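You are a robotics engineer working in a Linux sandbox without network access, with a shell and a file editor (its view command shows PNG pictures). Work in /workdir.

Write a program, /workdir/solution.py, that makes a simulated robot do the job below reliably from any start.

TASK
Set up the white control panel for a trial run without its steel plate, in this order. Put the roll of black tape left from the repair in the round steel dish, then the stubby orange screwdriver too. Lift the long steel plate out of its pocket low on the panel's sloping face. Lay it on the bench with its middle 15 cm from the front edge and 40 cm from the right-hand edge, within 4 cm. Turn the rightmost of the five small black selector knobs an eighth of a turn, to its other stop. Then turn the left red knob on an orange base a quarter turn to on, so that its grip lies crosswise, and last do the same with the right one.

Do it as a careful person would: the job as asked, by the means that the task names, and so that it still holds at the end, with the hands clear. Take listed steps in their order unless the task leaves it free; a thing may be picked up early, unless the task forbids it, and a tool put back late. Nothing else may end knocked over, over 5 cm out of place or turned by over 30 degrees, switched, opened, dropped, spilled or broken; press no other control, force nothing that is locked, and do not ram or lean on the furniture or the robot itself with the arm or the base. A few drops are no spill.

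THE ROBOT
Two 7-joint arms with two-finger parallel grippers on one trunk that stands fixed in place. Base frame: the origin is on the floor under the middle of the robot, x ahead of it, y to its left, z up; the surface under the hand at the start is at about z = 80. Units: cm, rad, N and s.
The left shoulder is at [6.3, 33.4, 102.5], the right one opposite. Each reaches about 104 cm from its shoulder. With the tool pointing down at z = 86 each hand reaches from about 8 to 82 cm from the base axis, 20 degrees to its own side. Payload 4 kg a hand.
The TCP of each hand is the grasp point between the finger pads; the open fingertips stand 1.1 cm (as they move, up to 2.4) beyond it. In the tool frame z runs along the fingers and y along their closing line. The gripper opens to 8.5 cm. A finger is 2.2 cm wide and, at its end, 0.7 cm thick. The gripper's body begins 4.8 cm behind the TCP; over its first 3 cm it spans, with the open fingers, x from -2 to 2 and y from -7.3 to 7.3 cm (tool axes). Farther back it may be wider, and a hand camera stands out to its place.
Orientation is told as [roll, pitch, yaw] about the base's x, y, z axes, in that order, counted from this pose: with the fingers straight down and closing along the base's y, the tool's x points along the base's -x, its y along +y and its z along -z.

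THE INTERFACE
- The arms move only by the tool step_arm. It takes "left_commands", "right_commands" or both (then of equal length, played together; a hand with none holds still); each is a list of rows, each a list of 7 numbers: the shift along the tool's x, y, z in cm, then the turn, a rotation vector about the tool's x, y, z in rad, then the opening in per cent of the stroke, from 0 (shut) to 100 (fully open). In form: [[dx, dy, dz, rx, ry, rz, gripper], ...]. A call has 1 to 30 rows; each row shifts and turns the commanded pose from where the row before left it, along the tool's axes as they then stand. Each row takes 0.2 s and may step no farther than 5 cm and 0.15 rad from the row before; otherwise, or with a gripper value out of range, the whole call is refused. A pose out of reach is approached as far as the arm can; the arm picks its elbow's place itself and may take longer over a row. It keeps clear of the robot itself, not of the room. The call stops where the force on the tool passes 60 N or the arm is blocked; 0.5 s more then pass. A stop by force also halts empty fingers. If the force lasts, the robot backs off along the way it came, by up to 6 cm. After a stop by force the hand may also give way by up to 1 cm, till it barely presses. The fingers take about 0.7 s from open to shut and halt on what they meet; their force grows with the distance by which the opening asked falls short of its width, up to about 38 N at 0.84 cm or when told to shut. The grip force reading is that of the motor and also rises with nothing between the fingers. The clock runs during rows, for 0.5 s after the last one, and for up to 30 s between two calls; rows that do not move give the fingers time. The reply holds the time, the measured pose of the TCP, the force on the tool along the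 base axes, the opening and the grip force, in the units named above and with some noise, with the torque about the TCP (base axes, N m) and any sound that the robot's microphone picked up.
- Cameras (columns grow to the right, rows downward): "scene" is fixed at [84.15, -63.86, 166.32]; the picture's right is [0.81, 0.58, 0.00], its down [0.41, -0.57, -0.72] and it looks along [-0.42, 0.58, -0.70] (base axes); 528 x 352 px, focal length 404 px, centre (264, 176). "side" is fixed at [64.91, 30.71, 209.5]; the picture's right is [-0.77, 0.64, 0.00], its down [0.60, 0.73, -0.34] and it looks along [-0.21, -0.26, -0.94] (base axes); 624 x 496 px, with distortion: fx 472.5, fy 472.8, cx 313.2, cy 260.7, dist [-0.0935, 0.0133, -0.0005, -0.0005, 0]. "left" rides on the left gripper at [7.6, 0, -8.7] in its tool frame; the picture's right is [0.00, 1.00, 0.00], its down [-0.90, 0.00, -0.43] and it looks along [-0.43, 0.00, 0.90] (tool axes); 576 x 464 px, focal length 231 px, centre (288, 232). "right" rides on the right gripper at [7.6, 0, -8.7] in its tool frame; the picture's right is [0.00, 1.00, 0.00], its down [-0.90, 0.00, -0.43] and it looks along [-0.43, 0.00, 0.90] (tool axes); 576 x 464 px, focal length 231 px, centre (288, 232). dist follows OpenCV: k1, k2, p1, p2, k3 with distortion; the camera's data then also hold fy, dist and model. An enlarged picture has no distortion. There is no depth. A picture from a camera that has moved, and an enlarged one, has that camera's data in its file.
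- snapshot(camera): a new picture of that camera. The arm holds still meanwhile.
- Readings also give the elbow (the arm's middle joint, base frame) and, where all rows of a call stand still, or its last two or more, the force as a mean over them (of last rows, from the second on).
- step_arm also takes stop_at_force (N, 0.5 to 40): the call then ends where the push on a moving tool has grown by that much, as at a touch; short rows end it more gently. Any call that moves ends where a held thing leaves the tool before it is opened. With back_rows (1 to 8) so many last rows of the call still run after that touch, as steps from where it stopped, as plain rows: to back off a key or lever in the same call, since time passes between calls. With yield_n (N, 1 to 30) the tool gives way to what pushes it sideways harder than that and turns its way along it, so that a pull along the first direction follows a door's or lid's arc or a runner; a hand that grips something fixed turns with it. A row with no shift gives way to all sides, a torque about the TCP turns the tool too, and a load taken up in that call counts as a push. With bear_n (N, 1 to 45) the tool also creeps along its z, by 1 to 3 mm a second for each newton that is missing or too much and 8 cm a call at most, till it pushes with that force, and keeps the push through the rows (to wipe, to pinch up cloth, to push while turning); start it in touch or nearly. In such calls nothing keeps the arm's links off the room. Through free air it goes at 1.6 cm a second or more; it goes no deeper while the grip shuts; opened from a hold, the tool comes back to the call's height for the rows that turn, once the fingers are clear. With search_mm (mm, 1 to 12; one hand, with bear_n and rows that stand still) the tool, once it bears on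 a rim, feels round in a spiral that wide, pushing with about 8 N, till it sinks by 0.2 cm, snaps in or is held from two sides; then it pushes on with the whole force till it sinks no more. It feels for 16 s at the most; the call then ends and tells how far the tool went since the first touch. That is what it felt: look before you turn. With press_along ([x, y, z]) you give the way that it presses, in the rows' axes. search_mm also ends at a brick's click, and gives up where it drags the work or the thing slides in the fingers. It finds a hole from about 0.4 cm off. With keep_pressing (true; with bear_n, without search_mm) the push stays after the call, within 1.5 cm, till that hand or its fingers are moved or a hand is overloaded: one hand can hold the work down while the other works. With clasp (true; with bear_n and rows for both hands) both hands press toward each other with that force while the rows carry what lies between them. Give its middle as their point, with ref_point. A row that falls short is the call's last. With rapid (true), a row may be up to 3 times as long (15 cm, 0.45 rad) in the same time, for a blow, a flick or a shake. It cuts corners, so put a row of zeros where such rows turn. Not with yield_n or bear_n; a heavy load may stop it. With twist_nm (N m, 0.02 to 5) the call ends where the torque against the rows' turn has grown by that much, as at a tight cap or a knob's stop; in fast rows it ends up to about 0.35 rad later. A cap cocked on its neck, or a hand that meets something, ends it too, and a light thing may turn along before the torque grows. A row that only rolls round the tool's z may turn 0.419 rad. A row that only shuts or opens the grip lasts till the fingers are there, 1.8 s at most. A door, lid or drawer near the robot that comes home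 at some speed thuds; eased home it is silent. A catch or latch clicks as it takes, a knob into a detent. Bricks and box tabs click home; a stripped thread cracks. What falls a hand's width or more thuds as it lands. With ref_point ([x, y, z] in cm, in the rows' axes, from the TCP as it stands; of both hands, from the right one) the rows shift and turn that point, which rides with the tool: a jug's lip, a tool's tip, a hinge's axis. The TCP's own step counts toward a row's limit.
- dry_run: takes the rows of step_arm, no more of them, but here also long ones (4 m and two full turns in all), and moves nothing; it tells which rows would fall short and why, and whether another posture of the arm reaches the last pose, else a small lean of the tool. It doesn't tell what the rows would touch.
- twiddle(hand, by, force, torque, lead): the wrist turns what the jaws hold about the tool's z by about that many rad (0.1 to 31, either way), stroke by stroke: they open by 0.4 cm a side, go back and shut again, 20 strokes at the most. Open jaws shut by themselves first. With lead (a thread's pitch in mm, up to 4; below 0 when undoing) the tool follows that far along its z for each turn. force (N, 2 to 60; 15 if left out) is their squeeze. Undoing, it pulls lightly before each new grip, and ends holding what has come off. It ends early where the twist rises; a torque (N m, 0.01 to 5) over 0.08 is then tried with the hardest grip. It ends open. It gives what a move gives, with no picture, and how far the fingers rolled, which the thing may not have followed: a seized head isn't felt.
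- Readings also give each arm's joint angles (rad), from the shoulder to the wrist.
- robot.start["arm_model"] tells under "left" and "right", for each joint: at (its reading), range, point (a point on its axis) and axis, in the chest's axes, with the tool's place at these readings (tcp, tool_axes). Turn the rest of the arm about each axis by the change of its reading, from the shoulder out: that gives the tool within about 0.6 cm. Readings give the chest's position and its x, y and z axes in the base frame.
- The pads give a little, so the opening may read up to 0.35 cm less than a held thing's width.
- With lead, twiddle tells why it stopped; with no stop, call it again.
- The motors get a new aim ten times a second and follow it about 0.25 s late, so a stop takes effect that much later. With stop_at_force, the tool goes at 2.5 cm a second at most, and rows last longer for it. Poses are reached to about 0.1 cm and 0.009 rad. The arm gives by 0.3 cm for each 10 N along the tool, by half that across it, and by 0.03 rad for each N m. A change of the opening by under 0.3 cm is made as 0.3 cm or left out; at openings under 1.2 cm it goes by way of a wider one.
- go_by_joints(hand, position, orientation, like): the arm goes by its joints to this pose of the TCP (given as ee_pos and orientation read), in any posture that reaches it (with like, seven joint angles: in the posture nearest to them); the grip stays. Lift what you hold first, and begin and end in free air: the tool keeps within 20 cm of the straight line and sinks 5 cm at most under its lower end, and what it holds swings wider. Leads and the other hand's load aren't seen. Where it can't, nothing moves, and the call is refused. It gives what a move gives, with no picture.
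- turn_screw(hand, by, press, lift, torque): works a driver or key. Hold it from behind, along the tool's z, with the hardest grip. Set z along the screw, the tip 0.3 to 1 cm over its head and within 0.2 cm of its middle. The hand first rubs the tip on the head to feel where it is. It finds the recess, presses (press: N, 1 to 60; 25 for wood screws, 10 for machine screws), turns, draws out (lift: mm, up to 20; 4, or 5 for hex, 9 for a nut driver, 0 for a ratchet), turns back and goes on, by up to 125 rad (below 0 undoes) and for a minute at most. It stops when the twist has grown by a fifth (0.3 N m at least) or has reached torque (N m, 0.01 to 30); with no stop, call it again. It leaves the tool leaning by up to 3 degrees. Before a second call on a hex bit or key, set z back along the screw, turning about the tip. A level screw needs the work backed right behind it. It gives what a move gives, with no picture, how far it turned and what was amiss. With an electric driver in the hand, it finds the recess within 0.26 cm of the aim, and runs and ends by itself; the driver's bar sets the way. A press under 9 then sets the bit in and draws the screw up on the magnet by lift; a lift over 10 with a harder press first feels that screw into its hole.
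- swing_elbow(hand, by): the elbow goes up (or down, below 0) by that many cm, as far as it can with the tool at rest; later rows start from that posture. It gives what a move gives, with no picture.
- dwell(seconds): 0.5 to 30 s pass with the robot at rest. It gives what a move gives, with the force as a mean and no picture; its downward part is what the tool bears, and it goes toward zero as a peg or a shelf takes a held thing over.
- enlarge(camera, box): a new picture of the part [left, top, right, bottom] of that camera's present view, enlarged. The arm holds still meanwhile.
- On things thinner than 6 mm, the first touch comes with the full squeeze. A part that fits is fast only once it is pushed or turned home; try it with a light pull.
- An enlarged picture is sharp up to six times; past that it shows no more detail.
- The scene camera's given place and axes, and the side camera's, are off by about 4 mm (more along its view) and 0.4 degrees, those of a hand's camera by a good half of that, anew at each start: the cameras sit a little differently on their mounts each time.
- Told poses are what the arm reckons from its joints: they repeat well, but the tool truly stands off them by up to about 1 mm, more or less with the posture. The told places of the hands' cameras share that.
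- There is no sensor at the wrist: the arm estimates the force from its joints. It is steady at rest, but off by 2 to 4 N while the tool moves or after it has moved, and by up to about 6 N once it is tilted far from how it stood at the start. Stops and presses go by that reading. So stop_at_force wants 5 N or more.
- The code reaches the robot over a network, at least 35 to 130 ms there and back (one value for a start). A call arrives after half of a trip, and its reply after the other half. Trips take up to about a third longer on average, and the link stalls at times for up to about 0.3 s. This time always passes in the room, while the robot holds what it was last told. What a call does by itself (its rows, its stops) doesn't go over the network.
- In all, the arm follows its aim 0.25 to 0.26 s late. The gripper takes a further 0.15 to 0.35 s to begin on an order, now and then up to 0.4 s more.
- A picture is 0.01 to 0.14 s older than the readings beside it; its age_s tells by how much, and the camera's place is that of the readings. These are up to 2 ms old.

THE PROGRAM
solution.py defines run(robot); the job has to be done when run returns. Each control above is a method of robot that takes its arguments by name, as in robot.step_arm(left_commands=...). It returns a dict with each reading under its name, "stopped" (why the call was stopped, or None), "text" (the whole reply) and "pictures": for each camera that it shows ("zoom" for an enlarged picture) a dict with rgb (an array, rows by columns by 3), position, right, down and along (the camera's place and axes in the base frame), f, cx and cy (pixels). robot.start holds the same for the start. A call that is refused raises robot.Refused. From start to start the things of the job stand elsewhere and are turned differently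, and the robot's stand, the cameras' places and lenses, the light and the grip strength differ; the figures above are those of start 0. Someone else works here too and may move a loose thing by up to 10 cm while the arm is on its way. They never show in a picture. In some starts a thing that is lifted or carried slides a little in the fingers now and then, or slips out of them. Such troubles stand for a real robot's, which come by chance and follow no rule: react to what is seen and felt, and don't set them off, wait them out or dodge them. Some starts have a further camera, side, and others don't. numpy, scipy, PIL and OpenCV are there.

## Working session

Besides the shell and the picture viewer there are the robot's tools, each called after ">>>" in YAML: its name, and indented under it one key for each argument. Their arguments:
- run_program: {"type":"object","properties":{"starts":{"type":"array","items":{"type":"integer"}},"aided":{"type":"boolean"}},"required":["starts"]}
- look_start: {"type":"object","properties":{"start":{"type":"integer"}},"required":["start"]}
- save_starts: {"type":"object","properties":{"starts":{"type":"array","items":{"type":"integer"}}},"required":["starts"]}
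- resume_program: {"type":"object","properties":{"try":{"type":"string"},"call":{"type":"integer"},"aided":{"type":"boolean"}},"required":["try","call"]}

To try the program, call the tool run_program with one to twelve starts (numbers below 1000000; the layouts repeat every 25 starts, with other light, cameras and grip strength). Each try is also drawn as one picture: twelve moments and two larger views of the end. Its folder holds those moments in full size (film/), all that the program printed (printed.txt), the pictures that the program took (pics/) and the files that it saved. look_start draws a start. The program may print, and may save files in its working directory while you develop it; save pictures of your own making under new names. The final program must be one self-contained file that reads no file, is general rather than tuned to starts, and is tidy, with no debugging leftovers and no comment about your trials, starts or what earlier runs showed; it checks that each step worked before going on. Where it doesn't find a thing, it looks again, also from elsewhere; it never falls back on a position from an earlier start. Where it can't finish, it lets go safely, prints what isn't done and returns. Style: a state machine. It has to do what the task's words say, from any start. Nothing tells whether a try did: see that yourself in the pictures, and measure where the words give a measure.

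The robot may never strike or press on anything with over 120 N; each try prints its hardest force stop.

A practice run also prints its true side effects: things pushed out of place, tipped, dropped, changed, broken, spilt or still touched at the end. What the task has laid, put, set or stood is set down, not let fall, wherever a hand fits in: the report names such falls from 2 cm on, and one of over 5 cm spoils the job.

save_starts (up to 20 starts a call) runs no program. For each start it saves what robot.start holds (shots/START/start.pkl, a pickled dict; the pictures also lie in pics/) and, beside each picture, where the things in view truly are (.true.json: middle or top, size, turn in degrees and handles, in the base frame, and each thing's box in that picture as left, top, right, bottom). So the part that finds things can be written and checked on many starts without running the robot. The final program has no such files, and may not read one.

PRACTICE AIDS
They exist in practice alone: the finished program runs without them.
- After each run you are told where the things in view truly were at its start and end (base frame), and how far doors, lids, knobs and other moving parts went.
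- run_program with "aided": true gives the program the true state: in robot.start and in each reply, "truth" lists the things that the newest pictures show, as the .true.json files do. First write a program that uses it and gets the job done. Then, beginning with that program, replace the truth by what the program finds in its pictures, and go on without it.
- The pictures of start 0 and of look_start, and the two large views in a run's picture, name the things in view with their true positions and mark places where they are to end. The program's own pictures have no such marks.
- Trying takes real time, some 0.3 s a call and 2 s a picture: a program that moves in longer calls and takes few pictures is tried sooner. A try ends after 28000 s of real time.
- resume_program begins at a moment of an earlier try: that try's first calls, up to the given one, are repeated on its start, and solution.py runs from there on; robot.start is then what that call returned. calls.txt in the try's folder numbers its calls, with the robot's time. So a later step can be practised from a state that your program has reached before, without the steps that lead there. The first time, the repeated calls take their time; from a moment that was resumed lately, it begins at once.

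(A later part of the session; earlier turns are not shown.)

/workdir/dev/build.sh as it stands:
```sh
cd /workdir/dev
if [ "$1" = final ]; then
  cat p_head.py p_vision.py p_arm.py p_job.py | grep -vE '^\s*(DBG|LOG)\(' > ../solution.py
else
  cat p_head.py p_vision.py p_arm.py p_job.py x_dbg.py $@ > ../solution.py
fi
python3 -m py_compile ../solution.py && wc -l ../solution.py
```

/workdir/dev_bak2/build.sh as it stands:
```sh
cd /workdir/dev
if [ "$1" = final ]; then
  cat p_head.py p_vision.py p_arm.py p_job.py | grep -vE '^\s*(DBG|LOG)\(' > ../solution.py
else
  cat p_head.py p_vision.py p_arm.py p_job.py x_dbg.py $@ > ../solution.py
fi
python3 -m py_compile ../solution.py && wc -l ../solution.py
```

>>> run_program:
  starts: [6,14,7,9,10,16]

```text
start 6: the program ran to its end; ended at 77 s after 55 calls; force stops 0; side effects: none; picture: runs/020_start6/film.png
truly, at the start (base frame, cm): insulating tape middle [33.7, 12.0, 80.9], turned 1.0 degrees; steel parts dish middle [30.8, -28.1, 82.1], turned 80.0 degrees; stubby screwdriver middle [36.9, -5.2, 81.6], turned 71.0 degrees; steel armature plate middle [68.6, -20.1, 92.0], turned -90.0 degrees; bench front strip top [32.0, 7.0, 80.0], turned -90.0 degrees; fifth selector knob middle [80.0, -28.2, 105.3], turned to 0.0 degrees (shut 0.0, open 45.0); left isolator knob middle [74.0, -19.3, 100.6], turned to 0.0 degrees (shut 0.0, open 90.0); right isolator knob middle [74.1, -27.6, 100.6], turned to 0.0 degrees (shut 0.0, open 90.0)
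truly, at the end (base frame, cm): insulating tape middle [33.7, -27.2, 82.3], turned -1.0 degrees; steel parts dish middle [30.8, -28.1, 82.1], turned 80.0 degrees; stubby screwdriver middle [28.8, -27.7, 83.0], turned 73.0 degrees; steel armature plate middle [68.6, -20.1, 92.0], turned -90.0 degrees; bench front strip top [32.0, 7.0, 80.0], turned -90.0 degrees; fifth selector knob middle [80.0, -28.2, 105.3], turned to 0.0 degrees (shut 0.0, open 45.0); left isolator knob middle [74.0, -19.3, 100.6], turned to 0.0 degrees (shut 0.0, open 90.0); right isolator knob middle [74.1, -27.6, 100.6], turned to 0.0 degrees (shut 0.0, open 90.0); mains lead middle [51.9, 6.6, 80.5]
truly, parts that move: fifth selector knob turns from 0 (shut) to 45 (open) degrees: 0 at the start, 0 to 0 on the way, 0 at the end; left isolator knob turns from 0 (shut) to 90 (open) degrees: 0 at the start, 0 to 0 on the way, 0 at the end; right isolator knob turns from 0 (shut) to 90 (open) degrees: 0 at the start, 0 to 0 on the way, 0 at the end; bench socket knob turns from -45 (shut) to 45 (open) degrees: 45 at the start, 45 to 45 on the way, 45 at the end; supply changeover knob turns from -45 (shut) to 45 (open) degrees: -45 at the start, -45 to -45 on the way, -45 at the end; fourth selector knob turns from 0 (shut) to 45 (open) degrees: 0 at the start, 0 to 0 on the way, 0 at the end; third selector knob turns from 0 (shut) to 45 (open) degrees: 0 at the start, 0 to 0 on the way, 0 at the end; second selector knob turns from 0 (shut) to 45 (open) degrees: 0 at the start, 0 to 0 on the way, 0 at the end
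The job is done.

start 14: the program ran to its end; ended at 101 s after 70 calls; force stops 0; side effects: none; picture: runs/020_start14/film.png
truly, at the start (base frame, cm): insulating tape middle [33.2, 7.3, 80.9], turned -26.0 degrees; steel parts dish middle [27.5, -25.7, 82.1], turned 53.0 degrees; stubby screwdriver middle [35.5, -9.6, 81.6], turned -148.0 degrees; steel armature plate middle [63.6, -15.1, 92.0], turned -90.0 degrees; bench front strip top [27.0, 12.0, 80.0], turned -90.0 degrees; fifth selector knob middle [75.0, -23.2, 105.3], turned to 0.0 degrees (shut 0.0, open 45.0); left isolator knob middle [69.0, -14.3, 100.6], turned to 0.0 degrees (shut 0.0, open 90.0); right isolator knob middle [69.1, -22.6, 100.6], turned to 0.0 degrees (shut 0.0, open 90.0); first selector knob middle [75.0, 3.6, 105.3], turned to 0.0 degrees (shut 0.0, open 45.0); mains lead middle [46.9, 11.6, 80.5]; second selector knob middle [75.0, -3.1, 105.3], turned to 0.0 degrees (shut 0.0, open 45.0); mains lead connector middle [42.8, 24.4, 81.0], turned 0.0 degrees; third selector knob middle [75.0, -9.8, 105.3], turned to 0.0 degrees (shut 0.0, open 45.0); first breaker switch middle [80.2, 4.4, 109.5], turned to -0.0 degrees (shut 0.0, open 76.0); second breaker switch middle [80.2, 2.6, 109.5], turned to -0.0 degrees (shut 0.0, open 76.0); third breaker switch middle [80.2, 0.8, 109.5], turned to -0.0 degrees (shut 0.0, open 76.0)
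truly, at the end (base frame, cm): insulating tape middle [24.9, -24.0, 82.3], turned -22.0 degrees; steel parts dish middle [27.5, -25.7, 82.1], turned 53.0 degrees; stubby screwdriver middle [28.5, -27.1, 83.0], turned -159.0 degrees; steel armature plate middle [63.6, -15.1, 92.0], turned -90.0 degrees; bench front strip top [27.0, 12.0, 80.0], turned -90.0 degrees; fifth selector knob middle [75.0, -23.2, 105.3], turned to 0.0 degrees (shut 0.0, open 45.0); left isolator knob middle [69.0, -14.3, 100.6], turned to 0.0 degrees (shut 0.0, open 90.0); right isolator knob middle [69.1, -22.6, 100.6], turned to 0.0 degrees (shut 0.0, open 90.0)
truly, parts that move: fifth selector knob turns from 0 (shut) to 45 (open) degrees: 0 at the start, 0 to 0 on the way, 0 at the end; left isolator knob turns from 0 (shut) to 90 (open) degrees: 0 at the start, 0 to 0 on the way, 0 at the end; right isolator knob turns from 0 (shut) to 90 (open) degrees: 0 at the start, 0 to 0 on the way, 0 at the end; first selector knob turns from 0 (shut) to 45 (open) degrees: 0 at the start, 0 to 0 on the way, 0 at the end; second selector knob turns from 0 (shut) to 45 (open) degrees: 0 at the start, 0 to 0 on the way, 0 at the end; third selector knob turns from 0 (shut) to 45 (open) degrees: 0 at the start, 0 to 0 on the way, 0 at the end; first breaker switch turns from 0 (shut) to 76 (open) degrees: -0 at the start, -0 to -0 on the way, -0 at the end; second breaker switch turns from 0 (shut) to 76 (open) degrees: -0 at the start, -0 to -0 on the way, -0 at the end
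          setback: the left hand has lost what it held
The job is done.

start 7: the program ran to its end; ended at 115 s after 81 calls; force stops 0; side effects: none; picture: runs/020_start7/film.png
truly, at the start (base frame, cm): insulating tape middle [24.0, 20.6, 80.9], turned -156.0 degrees; steel parts dish middle [31.1, -18.8, 82.1], turned -50.0 degrees; stubby screwdriver middle [39.7, 14.7, 81.6], turned -32.0 degrees; steel armature plate middle [68.6, -0.1, 92.0], turned -90.0 degrees; bench front strip top [32.0, 27.0, 80.0], turned -90.0 degrees; fifth selector knob middle [80.0, -8.2, 105.3], turned to 0.0 degrees (shut 0.0, open 45.0); left isolator knob middle [74.0, 0.7, 100.6], turned to 0.0 degrees (shut 0.0, open 90.0); right isolator knob middle [74.1, -7.6, 100.6], turned to 0.0 degrees (shut 0.0, open 90.0)
truly, at the end (base frame, cm): insulating tape middle [28.4, -17.4, 82.3], turned 170.0 degrees; steel parts dish middle [31.1, -18.8, 82.1], turned -50.0 degrees; stubby screwdriver middle [33.7, -16.4, 83.7], turned 88.0 degrees; steel armature plate middle [68.6, -0.1, 92.0], turned -90.0 degrees; bench front strip top [32.0, 27.0, 80.0], turned -90.0 degrees; fifth selector knob middle [80.0, -8.2, 105.3], turned to 0.0 degrees (shut 0.0, open 45.0); left isolator knob middle [74.0, 0.7, 100.6], turned to 0.0 degrees (shut 0.0, open 90.0); right isolator knob middle [74.1, -7.6, 100.6], turned to 0.0 degrees (shut 0.0, open 90.0); bolt middle [27.0, 89.0, 80.9], turned -20.0 degrees; wing nut middle [35.0, 88.5, 81.0], turned -40.0 degrees; mains lead plug middle [53.3, 70.0, 82.5], turned -90.0 degrees; nut middle [41.0, 87.0, 80.4], turned -80.0 degrees; sponge middle [50.0, 80.0, 81.6]; bench socket knob middle [57.0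, 62.5, 83.2], turned to 45.0 degrees (shut -45.0, open 45.0)
truly, parts that move: fifth selector knob turns from 0 (shut) to 45 (open) degrees: 0 at the start, 0 to 0 on the way, 0 at the end; left isolator knob turns from 0 (shut) to 90 (open) degrees: 0 at the start, 0 to 0 on the way, 0 at the end; right isolator knob turns from 0 (shut) to 90 (open) degrees: 0 at the start, 0 to 0 on the way, 0 at the end; bench socket knob turns from -45 (shut) to 45 (open) degrees: 45 at the start, 45 to 45 on the way, 45 at the end; supply changeover knob turns from -45 (shut) to 45 (open) degrees: -45 at the start, -45 to -45 on the way, -45 at the end; second selector knob turns from 0 (shut) to 45 (open) degrees: 0 at the start, 0 to 0 on the way, 0 at the end; first selector knob turns from 0 (shut) to 45 (open) degrees: 0 at the start, 0 to 0 on the way, 0 at the end; third selector knob turns from 0 (shut) to 45 (open) degrees: 0 at the start, 0 to 0 on the way, 0 at the end
          setback: the right hand has lost what it held
          setback: the fingers met something over the screwdriver
          setback: the fingers met something over the screwdriver
The job is done.

start 9: the program ran to its end; ended at 121 s after 81 calls; force stops 0; side effects: none; picture: runs/020_start9/film.png
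truly, at the start (base frame, cm): insulating tape middle [33.5, 29.9, 80.9], turned 152.0 degrees; steel parts dish middle [36.3, -21.4, 82.1], turned 94.0 degrees; stubby screwdriver middle [43.9, 15.8, 81.6], turned -152.0 degrees; steel armature plate middle [73.6, -5.1, 92.0], turned -90.0 degrees; bench front strip top [37.0, 22.0, 80.0], turned -90.0 degrees; fifth selector knob middle [85.0, -13.2, 105.3], turned to 0.0 degrees (shut 0.0, open 45.0); left isolator knob middle [79.0, -4.3, 100.6], turned to 0.0 degrees (shut 0.0, open 90.0); right isolator knob middle [79.1, -12.6, 100.6], turned to 0.0 degrees (shut 0.0, open 90.0)
truly, at the end (base frame, cm): insulating tape middle [37.5, -24.2, 82.3], turned 142.0 degrees; steel parts dish middle [36.3, -21.4, 82.1], turned 94.0 degrees; stubby screwdriver middle [33.2, -22.2, 84.0], turned -123.0 degrees; steel armature plate middle [73.6, -5.1, 92.0], turned -90.0 degrees; bench front strip top [37.0, 22.0, 80.0], turned -90.0 degrees; fifth selector knob middle [85.0, -13.2, 105.3], turned to 0.0 degrees (shut 0.0, open 45.0); left isolator knob middle [79.0, -4.3, 100.6], turned to 0.0 degrees (shut 0.0, open 90.0); right isolator knob middle [79.1, -12.6, 100.6], turned to 0.0 degrees (shut 0.0, open 90.0); bolt middle [32.0, 84.0, 80.9], turned -20.0 degrees; wing nut middle [40.0, 83.5, 81.0], turned -40.0 degrees; nut middle [46.0, 82.0, 80.4], turned -80.0 degrees; sponge middle [55.0, 75.0, 81.6]; mains lead plug middle [58.3, 65.0, 82.5], turned -90.0 degrees
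truly, parts that move: fifth selector knob turns from 0 (shut) to 45 (open) degrees: 0 at the start, 0 to 0 on the way, 0 at the end; left isolator knob turns from 0 (shut) to 90 (open) degrees: 0 at the start, 0 to 0 on the way, 0 at the end; right isolator knob turns from 0 (shut) to 90 (open) degrees: 0 at the start, 0 to 0 on the way, 0 at the end; bench socket knob turns from -45 (shut) to 45 (open) degrees: 45 at the start, 45 to 45 on the way, 45 at the end; supply changeover knob turns from -45 (shut) to 45 (open) degrees: -45 at the start, -45 to -45 on the way, -45 at the end; first selector knob turns from 0 (shut) to 45 (open) degrees: 0 at the start, 0 to 0 on the way, 0 at the end; second selector knob turns from 0 (shut) to 45 (open) degrees: 0 at the start, 0 to 0 on the way, 0 at the end; third selector knob turns from 0 (shut) to 45 (open) degrees: 0 at the start, 0 to 0 on the way, 0 at the end
          setback: the fingers are 0.0 cm apart, not on the screwdriver
          setback: the fingers met something over the screwdriver
          setback: the fingers met something over the screwdriver
The job is done.

start 10: the program ran to its end; ended at 83 s after 54 calls; force stops 0; side effects: none; picture: runs/020_start10/film.png
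truly, at the start (base frame, cm): insulating tape middle [20.1, 6.7, 80.9], turned 130.0 degrees; steel parts dish middle [26.4, -31.5, 82.1], turned -69.0 degrees; stubby screwdriver middle [35.0, -4.1, 81.6], turned -149.0 degrees; steel armature plate middle [63.6, -10.1, 92.0], turned -90.0 degrees; bench front strip top [27.0, 17.0, 80.0], turned -90.0 degrees; fifth selector knob middle [75.0, -18.2, 105.3], turned to 0.0 degrees (shut 0.0, open 45.0); left isolator knob middle [69.0, -9.3, 100.6], turned to 0.0 degrees (shut 0.0, open 90.0); right isolator knob middle [69.1, -17.6, 100.6], turned to 0.0 degrees (shut 0.0, open 90.0); first selector knob middle [75.0, 8.6, 105.3], turned to 0.0 degrees (shut 0.0, open 45.0); second selector knob middle [75.0, 1.9, 105.3], turned to 0.0 degrees (shut 0.0, open 45.0); mains lead middle [46.9, 16.6, 80.5]; third selector knob middle [75.0, -4.8, 105.3], turned to 0.0 degrees (shut 0.0, open 45.0); second breaker switch middle [80.2, 7.6, 109.5], turned to -0.0 degrees (shut 0.0, open 76.0); third breaker switch middle [80.2, 5.8, 109.5], turned to -0.0 degrees (shut 0.0, open 76.0); first breaker switch middle [80.2, 9.4, 109.5], turned to -0.0 degrees (shut 0.0, open 76.0); fourth breaker switch middle [80.2, 4.0, 109.5], turned to -0.0 degrees (shut 0.0, open 76.0)
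truly, at the end (base frame, cm): insulating tape middle [28.2, -34.0, 82.3], turned 113.0 degrees; steel parts dish middle [26.4, -31.5, 82.1], turned -69.0 degrees; stubby screwdriver middle [23.9, -32.4, 83.1], turned -103.0 degrees; steel armature plate middle [63.6, -10.1, 92.0], turned -90.0 degrees; bench front strip top [27.0, 17.0, 80.0], turned -90.0 degrees; fifth selector knob middle [75.0, -18.2, 105.3], turned to 0.0 degrees (shut 0.0, open 45.0); left isolator knob middle [69.0, -9.3, 100.6], turned to 0.0 degrees (shut 0.0, open 90.0); right isolator knob middle [69.1, -17.6, 100.6], turned to 0.0 degrees (shut 0.0, open 90.0)
truly, parts that move: fifth selector knob turns from 0 (shut) to 45 (open) degrees: 0 at the start, 0 to 0 on the way, 0 at the end; left isolator knob turns from 0 (shut) to 90 (open) degrees: 0 at the start, 0 to 0 on the way, 0 at the end; right isolator knob turns from 0 (shut) to 90 (open) degrees: 0 at the start, 0 to 0 on the way, 0 at the end; first selector knob turns from 0 (shut) to 45 (open) degrees: 0 at the start, 0 to 0 on the way, 0 at the end; second selector knob turns from 0 (shut) to 45 (open) degrees: 0 at the start, 0 to 0 on the way, 0 at the end; third selector knob turns from 0 (shut) to 45 (open) degrees: 0 at the start, 0 to 0 on the way, 0 at the end; second breaker switch turns from 0 (shut) to 76 (open) degrees: -0 at the start, -0 to -0 on the way, -0 at the end; third breaker switch turns from 0 (shut) to 76 (open) degrees: -0 at the start, -0 to -0 on the way, -0 at the end
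The job is done.

start 16: the program ran to its end; ended at 83 s after 54 calls; force stops 0; side effects: none; picture: runs/020_start16/film.png
truly, at the start (base frame, cm): insulating tape middle [28.1, 16.6, 80.9], turned 133.0 degrees; steel parts dish middle [26.0, -28.2, 82.1], turned -91.0 degrees; stubby screwdriver middle [37.2, 6.7, 81.6], turned 70.0 degrees; steel armature plate middle [68.6, -15.1, 92.0], turned -90.0 degrees; bench front strip top [32.0, 12.0, 80.0], turned -90.0 degrees; fifth selector knob middle [80.0, -23.2, 105.3], turned to 0.0 degrees (shut 0.0, open 45.0); left isolator knob middle [74.0, -14.3, 100.6], turned to 0.0 degrees (shut 0.0, open 90.0); right isolator knob middle [74.1, -22.6, 100.6], turned to 0.0 degrees (shut 0.0, open 90.0); first selector knob middle [80.0, 3.6, 105.3], turned to 0.0 degrees (shut 0.0, open 45.0); second selector knob middle [80.0, -3.1, 105.3], turned to 0.0 degrees (shut 0.0, open 45.0); third selector knob middle [80.0, -9.8, 105.3], turned to 0.0 degrees (shut 0.0, open 45.0); mains lead middle [51.9, 11.6, 80.5]; second breaker switch middle [85.2, 2.6, 109.5], turned to -0.0 degrees (shut 0.0, open 76.0); third breaker switch middle [85.2, 0.8, 109.5], turned to -0.0 degrees (shut 0.0, open 76.0); fourth breaker switch middle [85.2, -1.0, 109.5], turned to -0.0 degrees (shut 0.0, open 76.0); fifth breaker switch middle [85.2, -2.8, 109.5], turned to -0.0 degrees (shut 0.0, open 76.0)
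truly, at the end (base frame, cm): insulating tape middle [23.4, -26.5, 82.3], turned 134.0 degrees; steel parts dish middle [25.9, -28.2, 82.1], turned -91.0 degrees; stubby screwdriver middle [27.9, -26.6, 83.5], turned 87.0 degrees; steel armature plate middle [68.6, -15.1, 92.0], turned -90.0 degrees; bench front strip top [32.0, 12.0, 80.0], turned -90.0 degrees; fifth selector knob middle [80.0, -23.2, 105.3], turned to 0.0 degrees (shut 0.0, open 45.0); left isolator knob middle [74.0, -14.3, 100.6], turned to 0.0 degrees (shut 0.0, open 90.0); right isolator knob middle [74.1, -22.6, 100.6], turned to 0.0 degrees (shut 0.0, open 90.0)
truly, parts that move: fifth selector knob turns from 0 (shut) to 45 (open) degrees: 0 at the start, 0 to 0 on the way, 0 at the end; left isolator knob turns from 0 (shut) to 90 (open) degrees: 0 at the start, 0 to 0 on the way, 0 at the end; right isolator knob turns from 0 (shut) to 90 (open) degrees: 0 at the start, 0 to 0 on the way, 0 at the end; first selector knob turns from 0 (shut) to 45 (open) degrees: 0 at the start, 0 to 0 on the way, 0 at the end; second selector knob turns from 0 (shut) to 45 (open) degrees: 0 at the start, 0 to 0 on the way, 0 at the end; third selector knob turns from 0 (shut) to 45 (open) degrees: 0 at the start, 0 to 0 on the way, 0 at the end; second breaker switch turns from 0 (shut) to 76 (open) degrees: -0 at the start, -0 to -0 on the way, -0 at the end; third breaker switch turns from 0 (shut) to 76 (open) degrees: -0 at the start, -0 to -0 on the way, -0 at the end
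The job is done.
```

```bash
cd /workdir && sh dev/build.sh final && grep -cE "DBG|LOG|open\(|truth" solution.py; awk 'length>120' solution.py | wc -l; diff dev/final_v1.py solution.py; cp solution.py dev/final_v2.py; md5sum solution.py
```

```text
1408 ../solution.py
0
0
187a188,190
>     def within(self, reach):
>         return np.abs(self.offsets).max(axis=-1) < reach
> 
315,316c318,319
<                             * bench.holds(plan.points, 1))
<     return Sighting(place - DISH_HEIGHT * Z, best) if best > 0.45 else None
---
>                             * bench.holds(plan.points, 1) * plan.within(reach))
>     return Sighting(place - DISH_HEIGHT * Z, best) if best > 0.5 else None
521,522c524
<     near = (np.abs(plan.offsets) < (1.0, 1.0)).all(axis=-1)
<     place, best = plan.peak(outline_fit(plan, PLATE_THICKNESS) * near)
---
>     place, best = plan.peak(outline_fit(plan, PLATE_THICKNESS) * plan.within(1.0))
959c961
<         if thing in (self.tape, self.driver) and self.dish.seen and apart(near, self.dish.seen.place) < 25:
---
>         if thing in (self.tape, self.driver) and self.dish.seen and apart(near, self.dish.seen.place) < 20:
1093c1095
<         return thing is self.driver and apart(tip, self.dish.seen.place) > DISH_RADIUS + 0.4
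---
>         return thing is self.driver and apart(tip, self.dish.seen.place) > DISH_RADIUS - 0.3
428e87a37fbbc78aa5805d7591927d35  solution.py
```

>>> run_program:
  starts: [124,1125,2226,3327,4428,5529,6630,7731,8832,9933,11034,12135]

```text
start 124: the program ran to its end; ended at 227 s after 149 calls; force stops 0; side effects: none; picture: runs/021_start124/film.png
truly, at the start (base frame, cm): insulating tape middle [37.8, 30.6, 80.9], turned 122.0 degrees; steel parts dish middle [34.7, -20.5, 82.1], turned -4.0 degrees; stubby screwdriver middle [47.8, 11.0, 81.6], turned 112.0 degrees; steel armature plate middle [78.6, -10.1, 92.0], turned -90.0 degrees; bench front strip top [42.0, 17.0, 80.0], turned -90.0 degrees; fifth selector knob middle [90.0, -18.2, 105.3], turned to 0.0 degrees (shut 0.0, open 45.0); left isolator knob middle [84.0, -9.3, 100.6], turned to 0.0 degrees (shut 0.0, open 90.0); right isolator knob middle [84.1, -17.6, 100.6], turned to 0.0 degrees (shut 0.0, open 90.0)
truly, at the end (base frame, cm): insulating tape middle [32.1, -19.4, 82.3], turned 162.0 degrees; steel parts dish middle [34.7, -20.5, 82.1], turned -4.0 degrees; stubby screwdriver middle [36.5, -20.0, 83.0], turned 109.0 degrees; steel armature plate middle [43.6, 1.6, 80.5], turned -120.0 degrees; bench front strip top [42.0, 17.0, 80.0], turned -90.0 degrees; fifth selector knob middle [90.0, -18.2, 105.3], turned to 45.0 degrees (shut 0.0, open 45.0); left isolator knob middle [84.0, -9.3, 100.5], turned to 90.0 degrees (shut 0.0, open 90.0); right isolator knob middle [84.1, -17.6, 100.6], turned to 90.0 degrees (shut 0.0, open 90.0); bolt middle [37.0, 79.0, 80.9], turned -20.0 degrees; wing nut middle [45.0, 78.5, 81.0], turned -40.0 degrees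; nut middle [51.0, 77.0, 80.4], turned -80.0 degrees
truly, parts that move: fifth selector knob turns from 0 (shut) to 45 (open) degrees: 0 at the start, 0 to 45 on the way, 45 at the end; left isolator knob turns from 0 (shut) to 90 (open) degrees: 0 at the start, 0 to 90 on the way, 90 at the end; right isolator knob turns from 0 (shut) to 90 (open) degrees: 0 at the start, 0 to 90 on the way, 90 at the end; bench socket knob turns from -45 (shut) to 45 (open) degrees: 45 at the start, 45 to 45 on the way, 45 at the end; first selector knob turns from 0 (shut) to 45 (open) degrees: 0 at the start, 0 to 0 on the way, 0 at the end; second selector knob turns from 0 (shut) to 45 (open) degrees: 0 at the start, 0 to 0 on the way, 0 at the end; third selector knob turns from 0 (shut) to 45 (open) degrees: 0 at the start, 0 to 0 on the way, 0 at the end; fourth selector knob turns from 0 (shut) to 45 (open) degrees: 0 at the start, 0 to 0 on the way, 0 at the end
   0.0 s  survey
   0.0 s  find tape
  18.8 s  pick tape
  30.1 s  put tape
  47.9 s  find tape
  50.2 s  find screwdriver
  54.0 s  pick screwdriver
          setback: the fingers are 0.0 cm apart, not on the screwdriver
  68.3 s  find screwdriver
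  70.8 s  pick screwdriver
  82.0 s  put screwdriver
  98.7 s  find screwdriver
 100.8 s  find panel
 128.3 s  find plate
 128.3 s  lift plate
 145.1 s  put plate
 160.2 s  find plate
 162.0 s  turn selector
 184.5 s  turn left knob
 199.9 s  turn right knob
 216.7 s  review
The job is done.

start 1125: the program ran to its end; ended at 232 s after 146 calls; force stops 0; side effects: none; picture: runs/021_start1125/film.png
truly, at the start (base frame, cm): insulating tape middle [16.2, 22.2, 80.9], turned -2.0 degrees; steel parts dish middle [27.5, -29.3, 82.1], turned 139.0 degrees; stubby screwdriver middle [31.3, 9.3, 81.6], turned 174.0 degrees; steel armature plate middle [63.6, -15.1, 92.0], turned -90.0 degrees; bench front strip top [27.0, 12.0, 80.0], turned -90.0 degrees; fifth selector knob middle [75.0, -23.2, 105.3], turned to 0.0 degrees (shut 0.0, open 45.0); left isolator knob middle [69.0, -14.3, 100.6], turned to 0.0 degrees (shut 0.0, open 90.0); right isolator knob middle [69.1, -22.6, 100.6], turned to 0.0 degrees (shut 0.0, open 90.0); first selector knob middle [75.0, 3.6, 105.3], turned to 0.0 degrees (shut 0.0, open 45.0); second selector knob middle [75.0, -3.1, 105.3], turned to 0.0 degrees (shut 0.0, open 45.0); fourth selector knob middle [75.0, -16.5, 105.3], turned to 0.0 degrees (shut 0.0, open 45.0)
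truly, at the end (base frame, cm): insulating tape middle [24.6, -28.5, 82.3], turned -20.0 degrees; steel parts dish middle [27.5, -29.3, 82.1], turned 139.0 degrees; stubby screwdriver middle [28.7, -30.4, 83.0], turned -143.0 degrees; steel armature plate middle [28.1, -3.5, 80.5], turned -89.0 degrees; bench front strip top [27.0, 12.0, 80.0], turned -90.0 degrees; fifth selector knob middle [75.0, -23.2, 105.3], turned to 45.0 degrees (shut 0.0, open 45.0); left isolator knob middle [69.0, -14.3, 100.5], turned to 90.0 degrees (shut 0.0, open 90.0); right isolator knob middle [69.1, -22.6, 100.6], turned to 90.0 degrees (shut 0.0, open 90.0); bolt middle [22.0, 74.0, 80.9], turned -20.0 degrees; wing nut middle [30.0, 73.5, 81.0], turned -40.0 degrees; nut middle [36.0, 72.0, 80.4], turned -80.0 degrees; sponge middle [45.0, 65.0, 81.6]; mains lead plug middle [48.3, 55.0, 82.5], turned -90.0 degrees; cartridge fuse middle [51.0, 71.0, 81.1], turned 0.0 degrees; duster cloth middle [27.2, 91.8, 80.1], its own corners [[15.4, 102.5, 80.1], [16.4, 80.7, 80.2], [38.4, 81.6, 80.2], [37.4, 103.3, 80.1]], 100% lying open; cartridge fuse middle [51.0, 74.2, 81.1], turned 0.0 degrees
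truly, parts that move: fifth selector knob turns from 0 (shut) to 45 (open) degrees: 0 at the start, -0.1 to 45 on the way, 45 at the end; left isolator knob turns from 0 (shut) to 90 (open) degrees: 0 at the start, 0 to 90 on the way, 90 at the end; right isolator knob turns from 0 (shut) to 90 (open) degrees: 0 at the start, 0 to 90 on the way, 90 at the end; first selector knob turns from 0 (shut) to 45 (open) degrees: 0 at the start, 0 to 0 on the way, 0 at the end; second selector knob turns from 0 (shut) to 45 (open) degrees: 0 at the start, 0 to 0 on the way, 0 at the end; fourth selector knob turns from 0 (shut) to 45 (open) degrees: 0 at the start, 0 to 0 on the way, 0 at the end; bench socket knob turns from -45 (shut) to 45 (open) degrees: 45 at the start, 45 to 45 on the way, 45 at the end; third selector knob turns from 0 (shut) to 45 (open) degrees: 0 at the start, 0 to 0 on the way, 0 at the end
   0.0 s  survey
   0.0 s  find tape
  23.3 s  pick tape
  35.2 s  put tape
  53.1 s  find tape
  55.8 s  find screwdriver
  65.0 s  pick screwdriver
          setback: the fingers are 0.0 cm apart, not on the screwdriver
  78.1 s  find screwdriver
  81.0 s  pick screwdriver
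  92.1 s  put screwdriver
 107.4 s  find screwdriver
 110.0 s  find panel
 136.4 s  find plate
 136.4 s  lift plate
 152.3 s  put plate
 168.1 s  find plate
 169.5 s  turn selector
 188.7 s  turn left knob
 205.6 s  turn right knob
 222.9 s  review
The job is done.

start 2226: the program ran to its end; ended at 189 s after 125 calls; force stops 0; side effects: none; picture: runs/021_start2226/film.png
truly, at the start (base frame, cm): insulating tape middle [30.1, 21.2, 80.9], turned 4.0 degrees; steel parts dish middle [34.3, -25.1, 82.1], turned -133.0 degrees; stubby screwdriver middle [35.2, 6.9, 81.6], turned 154.0 degrees; steel armature plate middle [68.6, -10.1, 92.0], turned -90.0 degrees; bench front strip top [32.0, 17.0, 80.0], turned -90.0 degrees; fifth selector knob middle [80.0, -18.2, 105.3], turned to 0.0 degrees (shut 0.0, open 45.0); left isolator knob middle [74.0, -9.3, 100.6], turned to 0.0 degrees (shut 0.0, open 90.0); right isolator knob middle [74.1, -17.6, 100.6], turned to 0.0 degrees (shut 0.0, open 90.0); mains lead middle [51.9, 16.6, 80.5]
truly, at the end (base frame, cm): insulating tape middle [31.6, -24.1, 82.3], turned -16.0 degrees; steel parts dish middle [34.3, -25.1, 82.1], turned -133.0 degrees; stubby screwdriver middle [36.3, -25.1, 83.0], turned 109.0 degrees; steel armature plate middle [32.6, 1.3, 80.5], turned -90.0 degrees; bench front strip top [32.0, 17.0, 80.0], turned -90.0 degrees; fifth selector knob middle [80.0, -18.2, 105.3], turned to 45.0 degrees (shut 0.0, open 45.0); left isolator knob middle [74.0, -9.3, 100.5], turned to 90.0 degrees (shut 0.0, open 90.0); right isolator knob middle [74.1, -17.6, 100.6], turned to 90.0 degrees (shut 0.0, open 90.0); bolt middle [27.0, 79.0, 80.9], turned -20.0 degrees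; wing nut middle [35.0, 78.5, 81.0], turned -40.0 degrees; nut middle [41.0, 77.0, 80.4], turned -80.0 degrees; sponge middle [50.0, 70.0, 81.6]; mains lead plug middle [53.3, 60.0, 82.5], turned -90.0 degrees; bench socket knob middle [57.0, 52.5, 83.2], turned to 45.0 degrees (shut -45.0, open 45.0); cartridge fuse middle [56.0, 76.0, 81.1], turned 0.0 degrees; duster cloth middle [32.3, 96.8, 80.1], its own corners [[20.4, 107.5, 80.1], [21.4, 85.7, 80.2], [43.4, 86.6, 80.2], [42.4, 108.3, 80.1]], 100% lying open
truly, parts that move: fifth selector knob turns from 0 (shut) to 45 (open) degrees: 0 at the start, 0 to 45 on the way, 45 at the end; left isolator knob turns from 0 (shut) to 90 (open) degrees: 0 at the start, 0 to 90 on the way, 90 at the end; right isolator knob turns from 0 (shut) to 90 (open) degrees: 0 at the start, 0 to 90 on the way, 90 at the end; bench socket knob turns from -45 (shut) to 45 (open) degrees: 45 at the start, 45 to 45 on the way, 45 at the end; supply changeover knob turns from -45 (shut) to 45 (open) degrees: -45 at the start, -45 to -45 on the way, -45 at the end; second selector knob turns from 0 (shut) to 45 (open) degrees: 0 at the start, 0 to 0 on the way, 0 at the end; first selector knob turns from 0 (shut) to 45 (open) degrees: 0 at the start, 0 to 0 on the way, 0 at the end; fourth selector knob turns from 0 (shut) to 45 (open) degrees: 0 at the start, 0 to 0 on the way, 0 at the end
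   0.0 s  survey
   0.0 s  find tape
  20.1 s  pick tape
  31.6 s  put tape
  47.4 s  find tape
  49.8 s  find screwdriver
  53.1 s  pick screwdriver
  63.9 s  put screwdriver
  77.5 s  find screwdriver
  80.2 s  find panel
  96.5 s  find plate
  96.5 s  lift plate
 111.9 s  put plate
 127.1 s  find plate
 128.9 s  turn selector
 147.4 s  turn left knob
 162.8 s  turn right knob
 180.4 s  review
The job is done.

start 3327: the program ran to its end; ended at 216 s after 135 calls; force stops 0; side effects: none; picture: runs/021_start3327/film.png
truly, at the start (base frame, cm): insulating tape middle [31.3, 23.4, 80.9], turned 175.0 degrees; steel parts dish middle [29.2, -23.4, 82.1], turned 87.0 degrees; stubby screwdriver middle [35.5, 10.7, 81.6], turned 143.0 degrees; steel armature plate middle [63.6, -10.1, 92.0], turned -90.0 degrees; bench front strip top [27.0, 17.0, 80.0], turned -90.0 degrees; fifth selector knob middle [75.0, -18.2, 105.3], turned to 0.0 degrees (shut 0.0, open 45.0); left isolator knob middle [69.0, -9.3, 100.6], turned to 0.0 degrees (shut 0.0, open 90.0); right isolator knob middle [69.1, -17.6, 100.6], turned to 0.0 degrees (shut 0.0, open 90.0); first selector knob middle [75.0, 8.6, 105.3], turned to 0.0 degrees (shut 0.0, open 45.0); second selector knob middle [75.0, 1.9, 105.3], turned to 0.0 degrees (shut 0.0, open 45.0); mains lead middle [46.9, 16.6, 80.5]; third selector knob middle [75.0, -4.8, 105.3], turned to 0.0 degrees (shut 0.0, open 45.0); fourth selector knob middle [75.0, -11.5, 105.3], turned to 0.0 degrees (shut 0.0, open 45.0); supply changeover knob middle [71.0, -27.1, 90.5], turned to -45.0 degrees (shut -45.0, open 45.0); third breaker switch middle [80.2, 5.8, 109.5], turned to -0.0 degrees (shut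 0.0, open 76.0); second breaker switch middle [80.2, 7.6, 109.5], turned to -0.0 degrees (shut 0.0, open 76.0)
truly, at the end (base frame, cm): insulating tape middle [26.6, -22.4, 82.3], turned 154.0 degrees; steel parts dish middle [29.2, -23.4, 82.1], turned 87.0 degrees; stubby screwdriver middle [31.3, -22.9, 83.0], turned 110.0 degrees; steel armature plate middle [30.3, 1.4, 80.5], turned -90.0 degrees; bench front strip top [27.0, 17.0, 80.0], turned -90.0 degrees; fifth selector knob middle [75.0, -18.2, 105.3], turned to 45.0 degrees (shut 0.0, open 45.0); left isolator knob middle [69.0, -9.3, 100.5], turned to 90.0 degrees (shut 0.0, open 90.0); right isolator knob middle [69.1, -17.6, 100.6], turned to 90.0 degrees (shut 0.0, open 90.0); bolt middle [22.0, 79.0, 80.9], turned -20.0 degrees; wing nut middle [30.0, 78.5, 81.0], turned -40.0 degrees; nut middle [36.0, 77.0, 80.4], turned -80.0 degrees; sponge middle [45.0, 70.0, 81.6]; mains lead plug middle [48.3, 60.0, 82.5], turned -90.0 degrees; bench socket knob middle [52.0, 52.5, 83.2], turned to 45.0 degrees (shut -45.0, open 45.0); cartridge fuse middle [51.0, 76.0, 81.1], turned 0.0 degrees; cartridge fuse middle [51.0, 79.2, 81.1], turned 0.0 degrees
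truly, parts that move: fifth selector knob turns from 0 (shut) to 45 (open) degrees: 0 at the start, 0 to 45 on the way, 45 at the end; left isolator knob turns from 0 (shut) to 90 (open) degrees: 0 at the start, 0 to 90 on the way, 90 at the end; right isolator knob turns from 0 (shut) to 90 (open) degrees: 0 at the start, 0 to 90 on the way, 90 at the end; first selector knob turns from 0 (shut) to 45 (open) degrees: 0 at the start, 0 to 0 on the way, 0 at the end; second selector knob turns from 0 (shut) to 45 (open) degrees: 0 at the start, 0 to 0 on the way, 0 at the end; third selector knob turns from 0 (shut) to 45 (open) degrees: 0 at the start, 0 to 0 on the way, 0 at the end; fourth selector knob turns from 0 (shut) to 45 (open) degrees: 0 at the start, 0 to 0 on the way, 0 at the end; supply changeover knob turns from -45 (shut) to 45 (open) degrees: -45 at the start, -45 to -45 on the way, -45 at the end
   0.0 s  survey
   0.0 s  find tape
  20.9 s  pick tape
  32.8 s  put tape
  49.6 s  find tape
  52.0 s  find screwdriver
  62.0 s  pick screwdriver
  72.7 s  put screwdriver
  87.6 s  find screwdriver
  89.9 s  find panel
 117.3 s  find plate
 117.3 s  lift plate
 134.4 s  put plate
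 149.9 s  find plate
 151.7 s  turn selector
 173.4 s  turn left knob
 190.5 s  turn right knob
 207.8 s  review
The job is done.

start 4428: the program ran to its end; ended at 207 s after 133 calls; force stops 0; side effects: none; picture: runs/021_start4428/film.png
truly, at the start (base frame, cm): insulating tape middle [17.5, 9.6, 80.9], turned 69.0 degrees; steel parts dish middle [22.1, -20.2, 82.1], turned 131.0 degrees; stubby screwdriver middle [35.6, 1.6, 81.6], turned 82.0 degrees; steel armature plate middle [63.6, -10.1, 92.0], turned -90.0 degrees; bench front strip top [27.0, 17.0, 80.0], turned -90.0 degrees; fifth selector knob middle [75.0, -18.2, 105.3], turned to 0.0 degrees (shut 0.0, open 45.0); left isolator knob middle [69.0, -9.3, 100.6], turned to 0.0 degrees (shut 0.0, open 90.0); right isolator knob middle [69.1, -17.6, 100.6], turned to 0.0 degrees (shut 0.0, open 90.0); first selector knob middle [75.0, 8.6, 105.3], turned to 0.0 degrees (shut 0.0, open 45.0); second selector knob middle [75.0, 1.9, 105.3], turned to 0.0 degrees (shut 0.0, open 45.0); third selector knob middle [75.0, -4.8, 105.3], turned to 0.0 degrees (shut 0.0, open 45.0); first breaker switch middle [80.2, 9.4, 109.5], turned to -0.0 degrees (shut 0.0, open 76.0); fourth selector knob middle [75.0, -11.5, 105.3], turned to 0.0 degrees (shut 0.0, open 45.0); eleventh breaker switch middle [80.2, -8.6, 109.5], turned to -0.0 degrees (shut 0.0, open 76.0); twelfth breaker switch middle [80.2, -10.4, 109.5], turned to -0.0 degrees (shut 0.0, open 76.0); earth leakage switch middle [80.2, -12.5, 109.5], turned to -0.0 degrees (shut 0.0, open 76.0)
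truly, at the end (base frame, cm): insulating tape middle [19.2, -18.9, 82.4], turned 70.0 degrees; steel parts dish middle [22.1, -20.2, 82.1], turned 131.0 degrees; stubby screwdriver middle [23.6, -19.7, 83.1], turned 99.0 degrees; steel armature plate middle [28.6, 0.9, 80.5], turned -90.0 degrees; bench front strip top [27.0, 17.0, 80.0], turned -90.0 degrees; fifth selector knob middle [75.0, -18.2, 105.3], turned to 45.0 degrees (shut 0.0, open 45.0); left isolator knob middle [69.0, -9.3, 100.5], turned to 90.0 degrees (shut 0.0, open 90.0); right isolator knob middle [69.1, -17.6, 100.6], turned to 90.0 degrees (shut 0.0, open 90.0); bolt middle [22.0, 79.0, 80.9], turned -20.0 degrees; wing nut middle [30.0, 78.5, 81.0], turned -40.0 degrees; nut middle [36.0, 77.0, 80.4], turned -80.0 degrees; sponge middle [45.0, 70.0, 81.6]; mains lead plug middle [48.3, 60.0, 82.5], turned -90.0 degrees; bench socket knob middle [52.0, 52.5, 83.2], turned to 45.0 degrees (shut -45.0, open 45.0); cartridge fuse middle [51.0, 76.0, 81.1], turned 0.0 degrees; cartridge fuse middle [51.0, 79.2, 81.1], turned 0.0 degrees
truly, parts that move: fifth selector knob turns from 0 (shut) to 45 (open) degrees: 0 at the start, -0.1 to 45 on the way, 45 at the end; left isolator knob turns from 0 (shut) to 90 (open) degrees: 0 at the start, 0 to 90 on the way, 90 at the end; right isolator knob turns from 0 (shut) to 90 (open) degrees: 0 at the start, 0 to 90 on the way, 90 at the end; first selector knob turns from 0 (shut) to 45 (open) degrees: 0 at the start, 0 to 0 on the way, 0 at the end; second selector knob turns from 0 (shut) to 45 (open) degrees: 0 at the start, 0 to 0 on the way, 0 at the end; third selector knob turns from 0 (shut) to 45 (open) degrees: 0 at the start, 0 to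 0 on the way, 0 at the end; first breaker switch turns from 0 (shut) to 76 (open) degrees: -0 at the start, -0 to -0 on the way, -0 at the end; fourth selector knob turns from 0 (shut) to 45 (open) degrees: 0 at the start, 0 to 0 on the way, 0 at the end
   0.0 s  survey
   8.6 s  find tape
  25.9 s  pick tape
  37.7 s  put tape
  52.3 s  find tape
  54.8 s  find screwdriver
  57.8 s  pick screwdriver
  70.3 s  put screwdriver
  83.6 s  find screwdriver
  86.3 s  find panel
 111.1 s  find plate
 111.1 s  lift plate
 127.5 s  put plate
 142.8 s  find plate
 144.4 s  turn selector
 163.2 s  turn left knob
 179.2 s  turn right knob
 196.4 s  review
The job is done.

start 5529: the program ran to its end; ended at 209 s after 137 calls; force stops 0; side effects: none; picture: runs/021_start5529/film.png
truly, at the start (base frame, cm): insulating tape middle [29.4, -2.1, 80.9], turned 79.0 degrees; steel parts dish middle [32.0, -26.1, 82.1], turned 84.0 degrees; stubby screwdriver middle [44.9, -7.1, 81.6], turned -141.0 degrees; steel armature plate middle [73.6, -15.1, 92.0], turned -90.0 degrees; bench front strip top [37.0, 12.0, 80.0], turned -90.0 degrees; fifth selector knob middle [85.0, -23.2, 105.3], turned to 0.0 degrees (shut 0.0, open 45.0); left isolator knob middle [79.0, -14.3, 100.6], turned to 0.0 degrees (shut 0.0, open 90.0); right isolator knob middle [79.1, -22.6, 100.6], turned to 0.0 degrees (shut 0.0, open 90.0); mains lead middle [56.9, 11.6, 80.5]; first selector knob middle [85.0, 3.6, 105.3], turned to 0.0 degrees (shut 0.0, open 45.0); second selector knob middle [85.0, -3.1, 105.3], turned to 0.0 degrees (shut 0.0, open 45.0); mains lead connector middle [52.8, 24.4, 81.0], turned 0.0 degrees; third selector knob middle [85.0, -9.8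, 105.3], turned to 0.0 degrees (shut 0.0, open 45.0)
truly, at the end (base frame, cm): insulating tape middle [34.1, -28.1, 82.3], turned 68.0 degrees; steel parts dish middle [32.0, -26.1, 82.1], turned 84.0 degrees; stubby screwdriver middle [30.3, -25.5, 83.0], turned -111.0 degrees; steel armature plate middle [38.5, -3.9, 80.5], turned -90.0 degrees; bench front strip top [37.0, 12.0, 80.0], turned -90.0 degrees; fifth selector knob middle [85.0, -23.2, 105.3], turned to 45.0 degrees (shut 0.0, open 45.0); left isolator knob middle [79.0, -14.3, 100.5], turned to 90.0 degrees (shut 0.0, open 90.0); right isolator knob middle [79.1, -22.6, 100.6], turned to 90.0 degrees (shut 0.0, open 90.0); bolt middle [32.0, 74.0, 80.9], turned -20.0 degrees; wing nut middle [40.0, 73.5, 81.0], turned -40.0 degrees; nut middle [46.0, 72.0, 80.4], turned -80.0 degrees; sponge middle [55.0, 65.0, 81.6]; duster cloth middle [37.2, 91.8, 80.1], its own corners [[25.4, 102.5, 80.1], [26.4, 80.7, 80.2], [48.4, 81.6, 80.2], [47.4, 103.3, 80.1]], 100% lying open; mains lead plug middle [58.3, 55.0, 82.5], turned -90.0 degrees
truly, parts that move: fifth selector knob turns from 0 (shut) to 45 (open) degrees: 0 at the start, -0.1 to 45 on the way, 45 at the end; left isolator knob turns from 0 (shut) to 90 (open) degrees: 0 at the start, 0 to 90 on the way, 90 at the end; right isolator knob turns from 0 (shut) to 90 (open) degrees: 0 at the start, 0 to 90 on the way, 90 at the end; first selector knob turns from 0 (shut) to 45 (open) degrees: 0 at the start, 0 to 0 on the way, 0 at the end; second selector knob turns from 0 (shut) to 45 (open) degrees: 0 at the start, 0 to 0 on the way, 0 at the end; third selector knob turns from 0 (shut) to 45 (open) degrees: 0 at the start, 0 to 0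 on the way, 0 at the end; fourth selector knob turns from 0 (shut) to 45 (open) degrees: 0 at the start, 0 to 0 on the way, 0 at the end; supply changeover knob turns from -45 (shut) to 45 (open) degrees: -45 at the start, -45 to -45 on the way, -45 at the end
   0.0 s  survey
   8.5 s  find tape
  26.7 s  pick tape
  38.5 s  put tape
  51.2 s  find tape
  53.5 s  find screwdriver
  56.7 s  pick screwdriver
  69.2 s  put screwdriver
  83.8 s  find screwdriver
  86.5 s  find panel
 112.3 s  find plate
 112.3 s  lift plate
 129.5 s  put plate
 144.6 s  find plate
 146.4 s  turn selector
 167.5 s  turn left knob
 183.0 s  turn right knob
 199.7 s  review
The job is done.

start 6630: the program ran to its end; ended at 210 s after 133 calls; force stops 0; side effects: none; picture: runs/021_start6630/film.png
truly, at the start (base frame, cm): insulating tape middle [36.5, 24.1, 80.9], turned -5.0 degrees; steel parts dish middle [22.4, -22.1, 82.1], turned 113.0 degrees; stubby screwdriver middle [23.4, 7.5, 81.6], turned -148.0 degrees; steel armature plate middle [63.6, -10.1, 92.0], turned -90.0 degrees; bench front strip top [27.0, 17.0, 80.0], turned -90.0 degrees; fifth selector knob middle [75.0, -18.2, 105.3], turned to 0.0 degrees (shut 0.0, open 45.0); left isolator knob middle [69.0, -9.3, 100.6], turned to 0.0 degrees (shut 0.0, open 90.0); right isolator knob middle [69.1, -17.6, 100.6], turned to 0.0 degrees (shut 0.0, open 90.0); mains lead middle [46.9, 16.6, 80.5]; first selector knob middle [75.0, 8.6, 105.3], turned to 0.0 degrees (shut 0.0, open 45.0); second selector knob middle [75.0, 1.9, 105.3], turned to 0.0 degrees (shut 0.0, open 45.0); mains lead connector middle [42.8, 29.4, 81.0], turned 0.0 degrees; fourth selector knob middle [75.0,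 -11.5, 105.3], turned to 0.0 degrees (shut 0.0, open 45.0)
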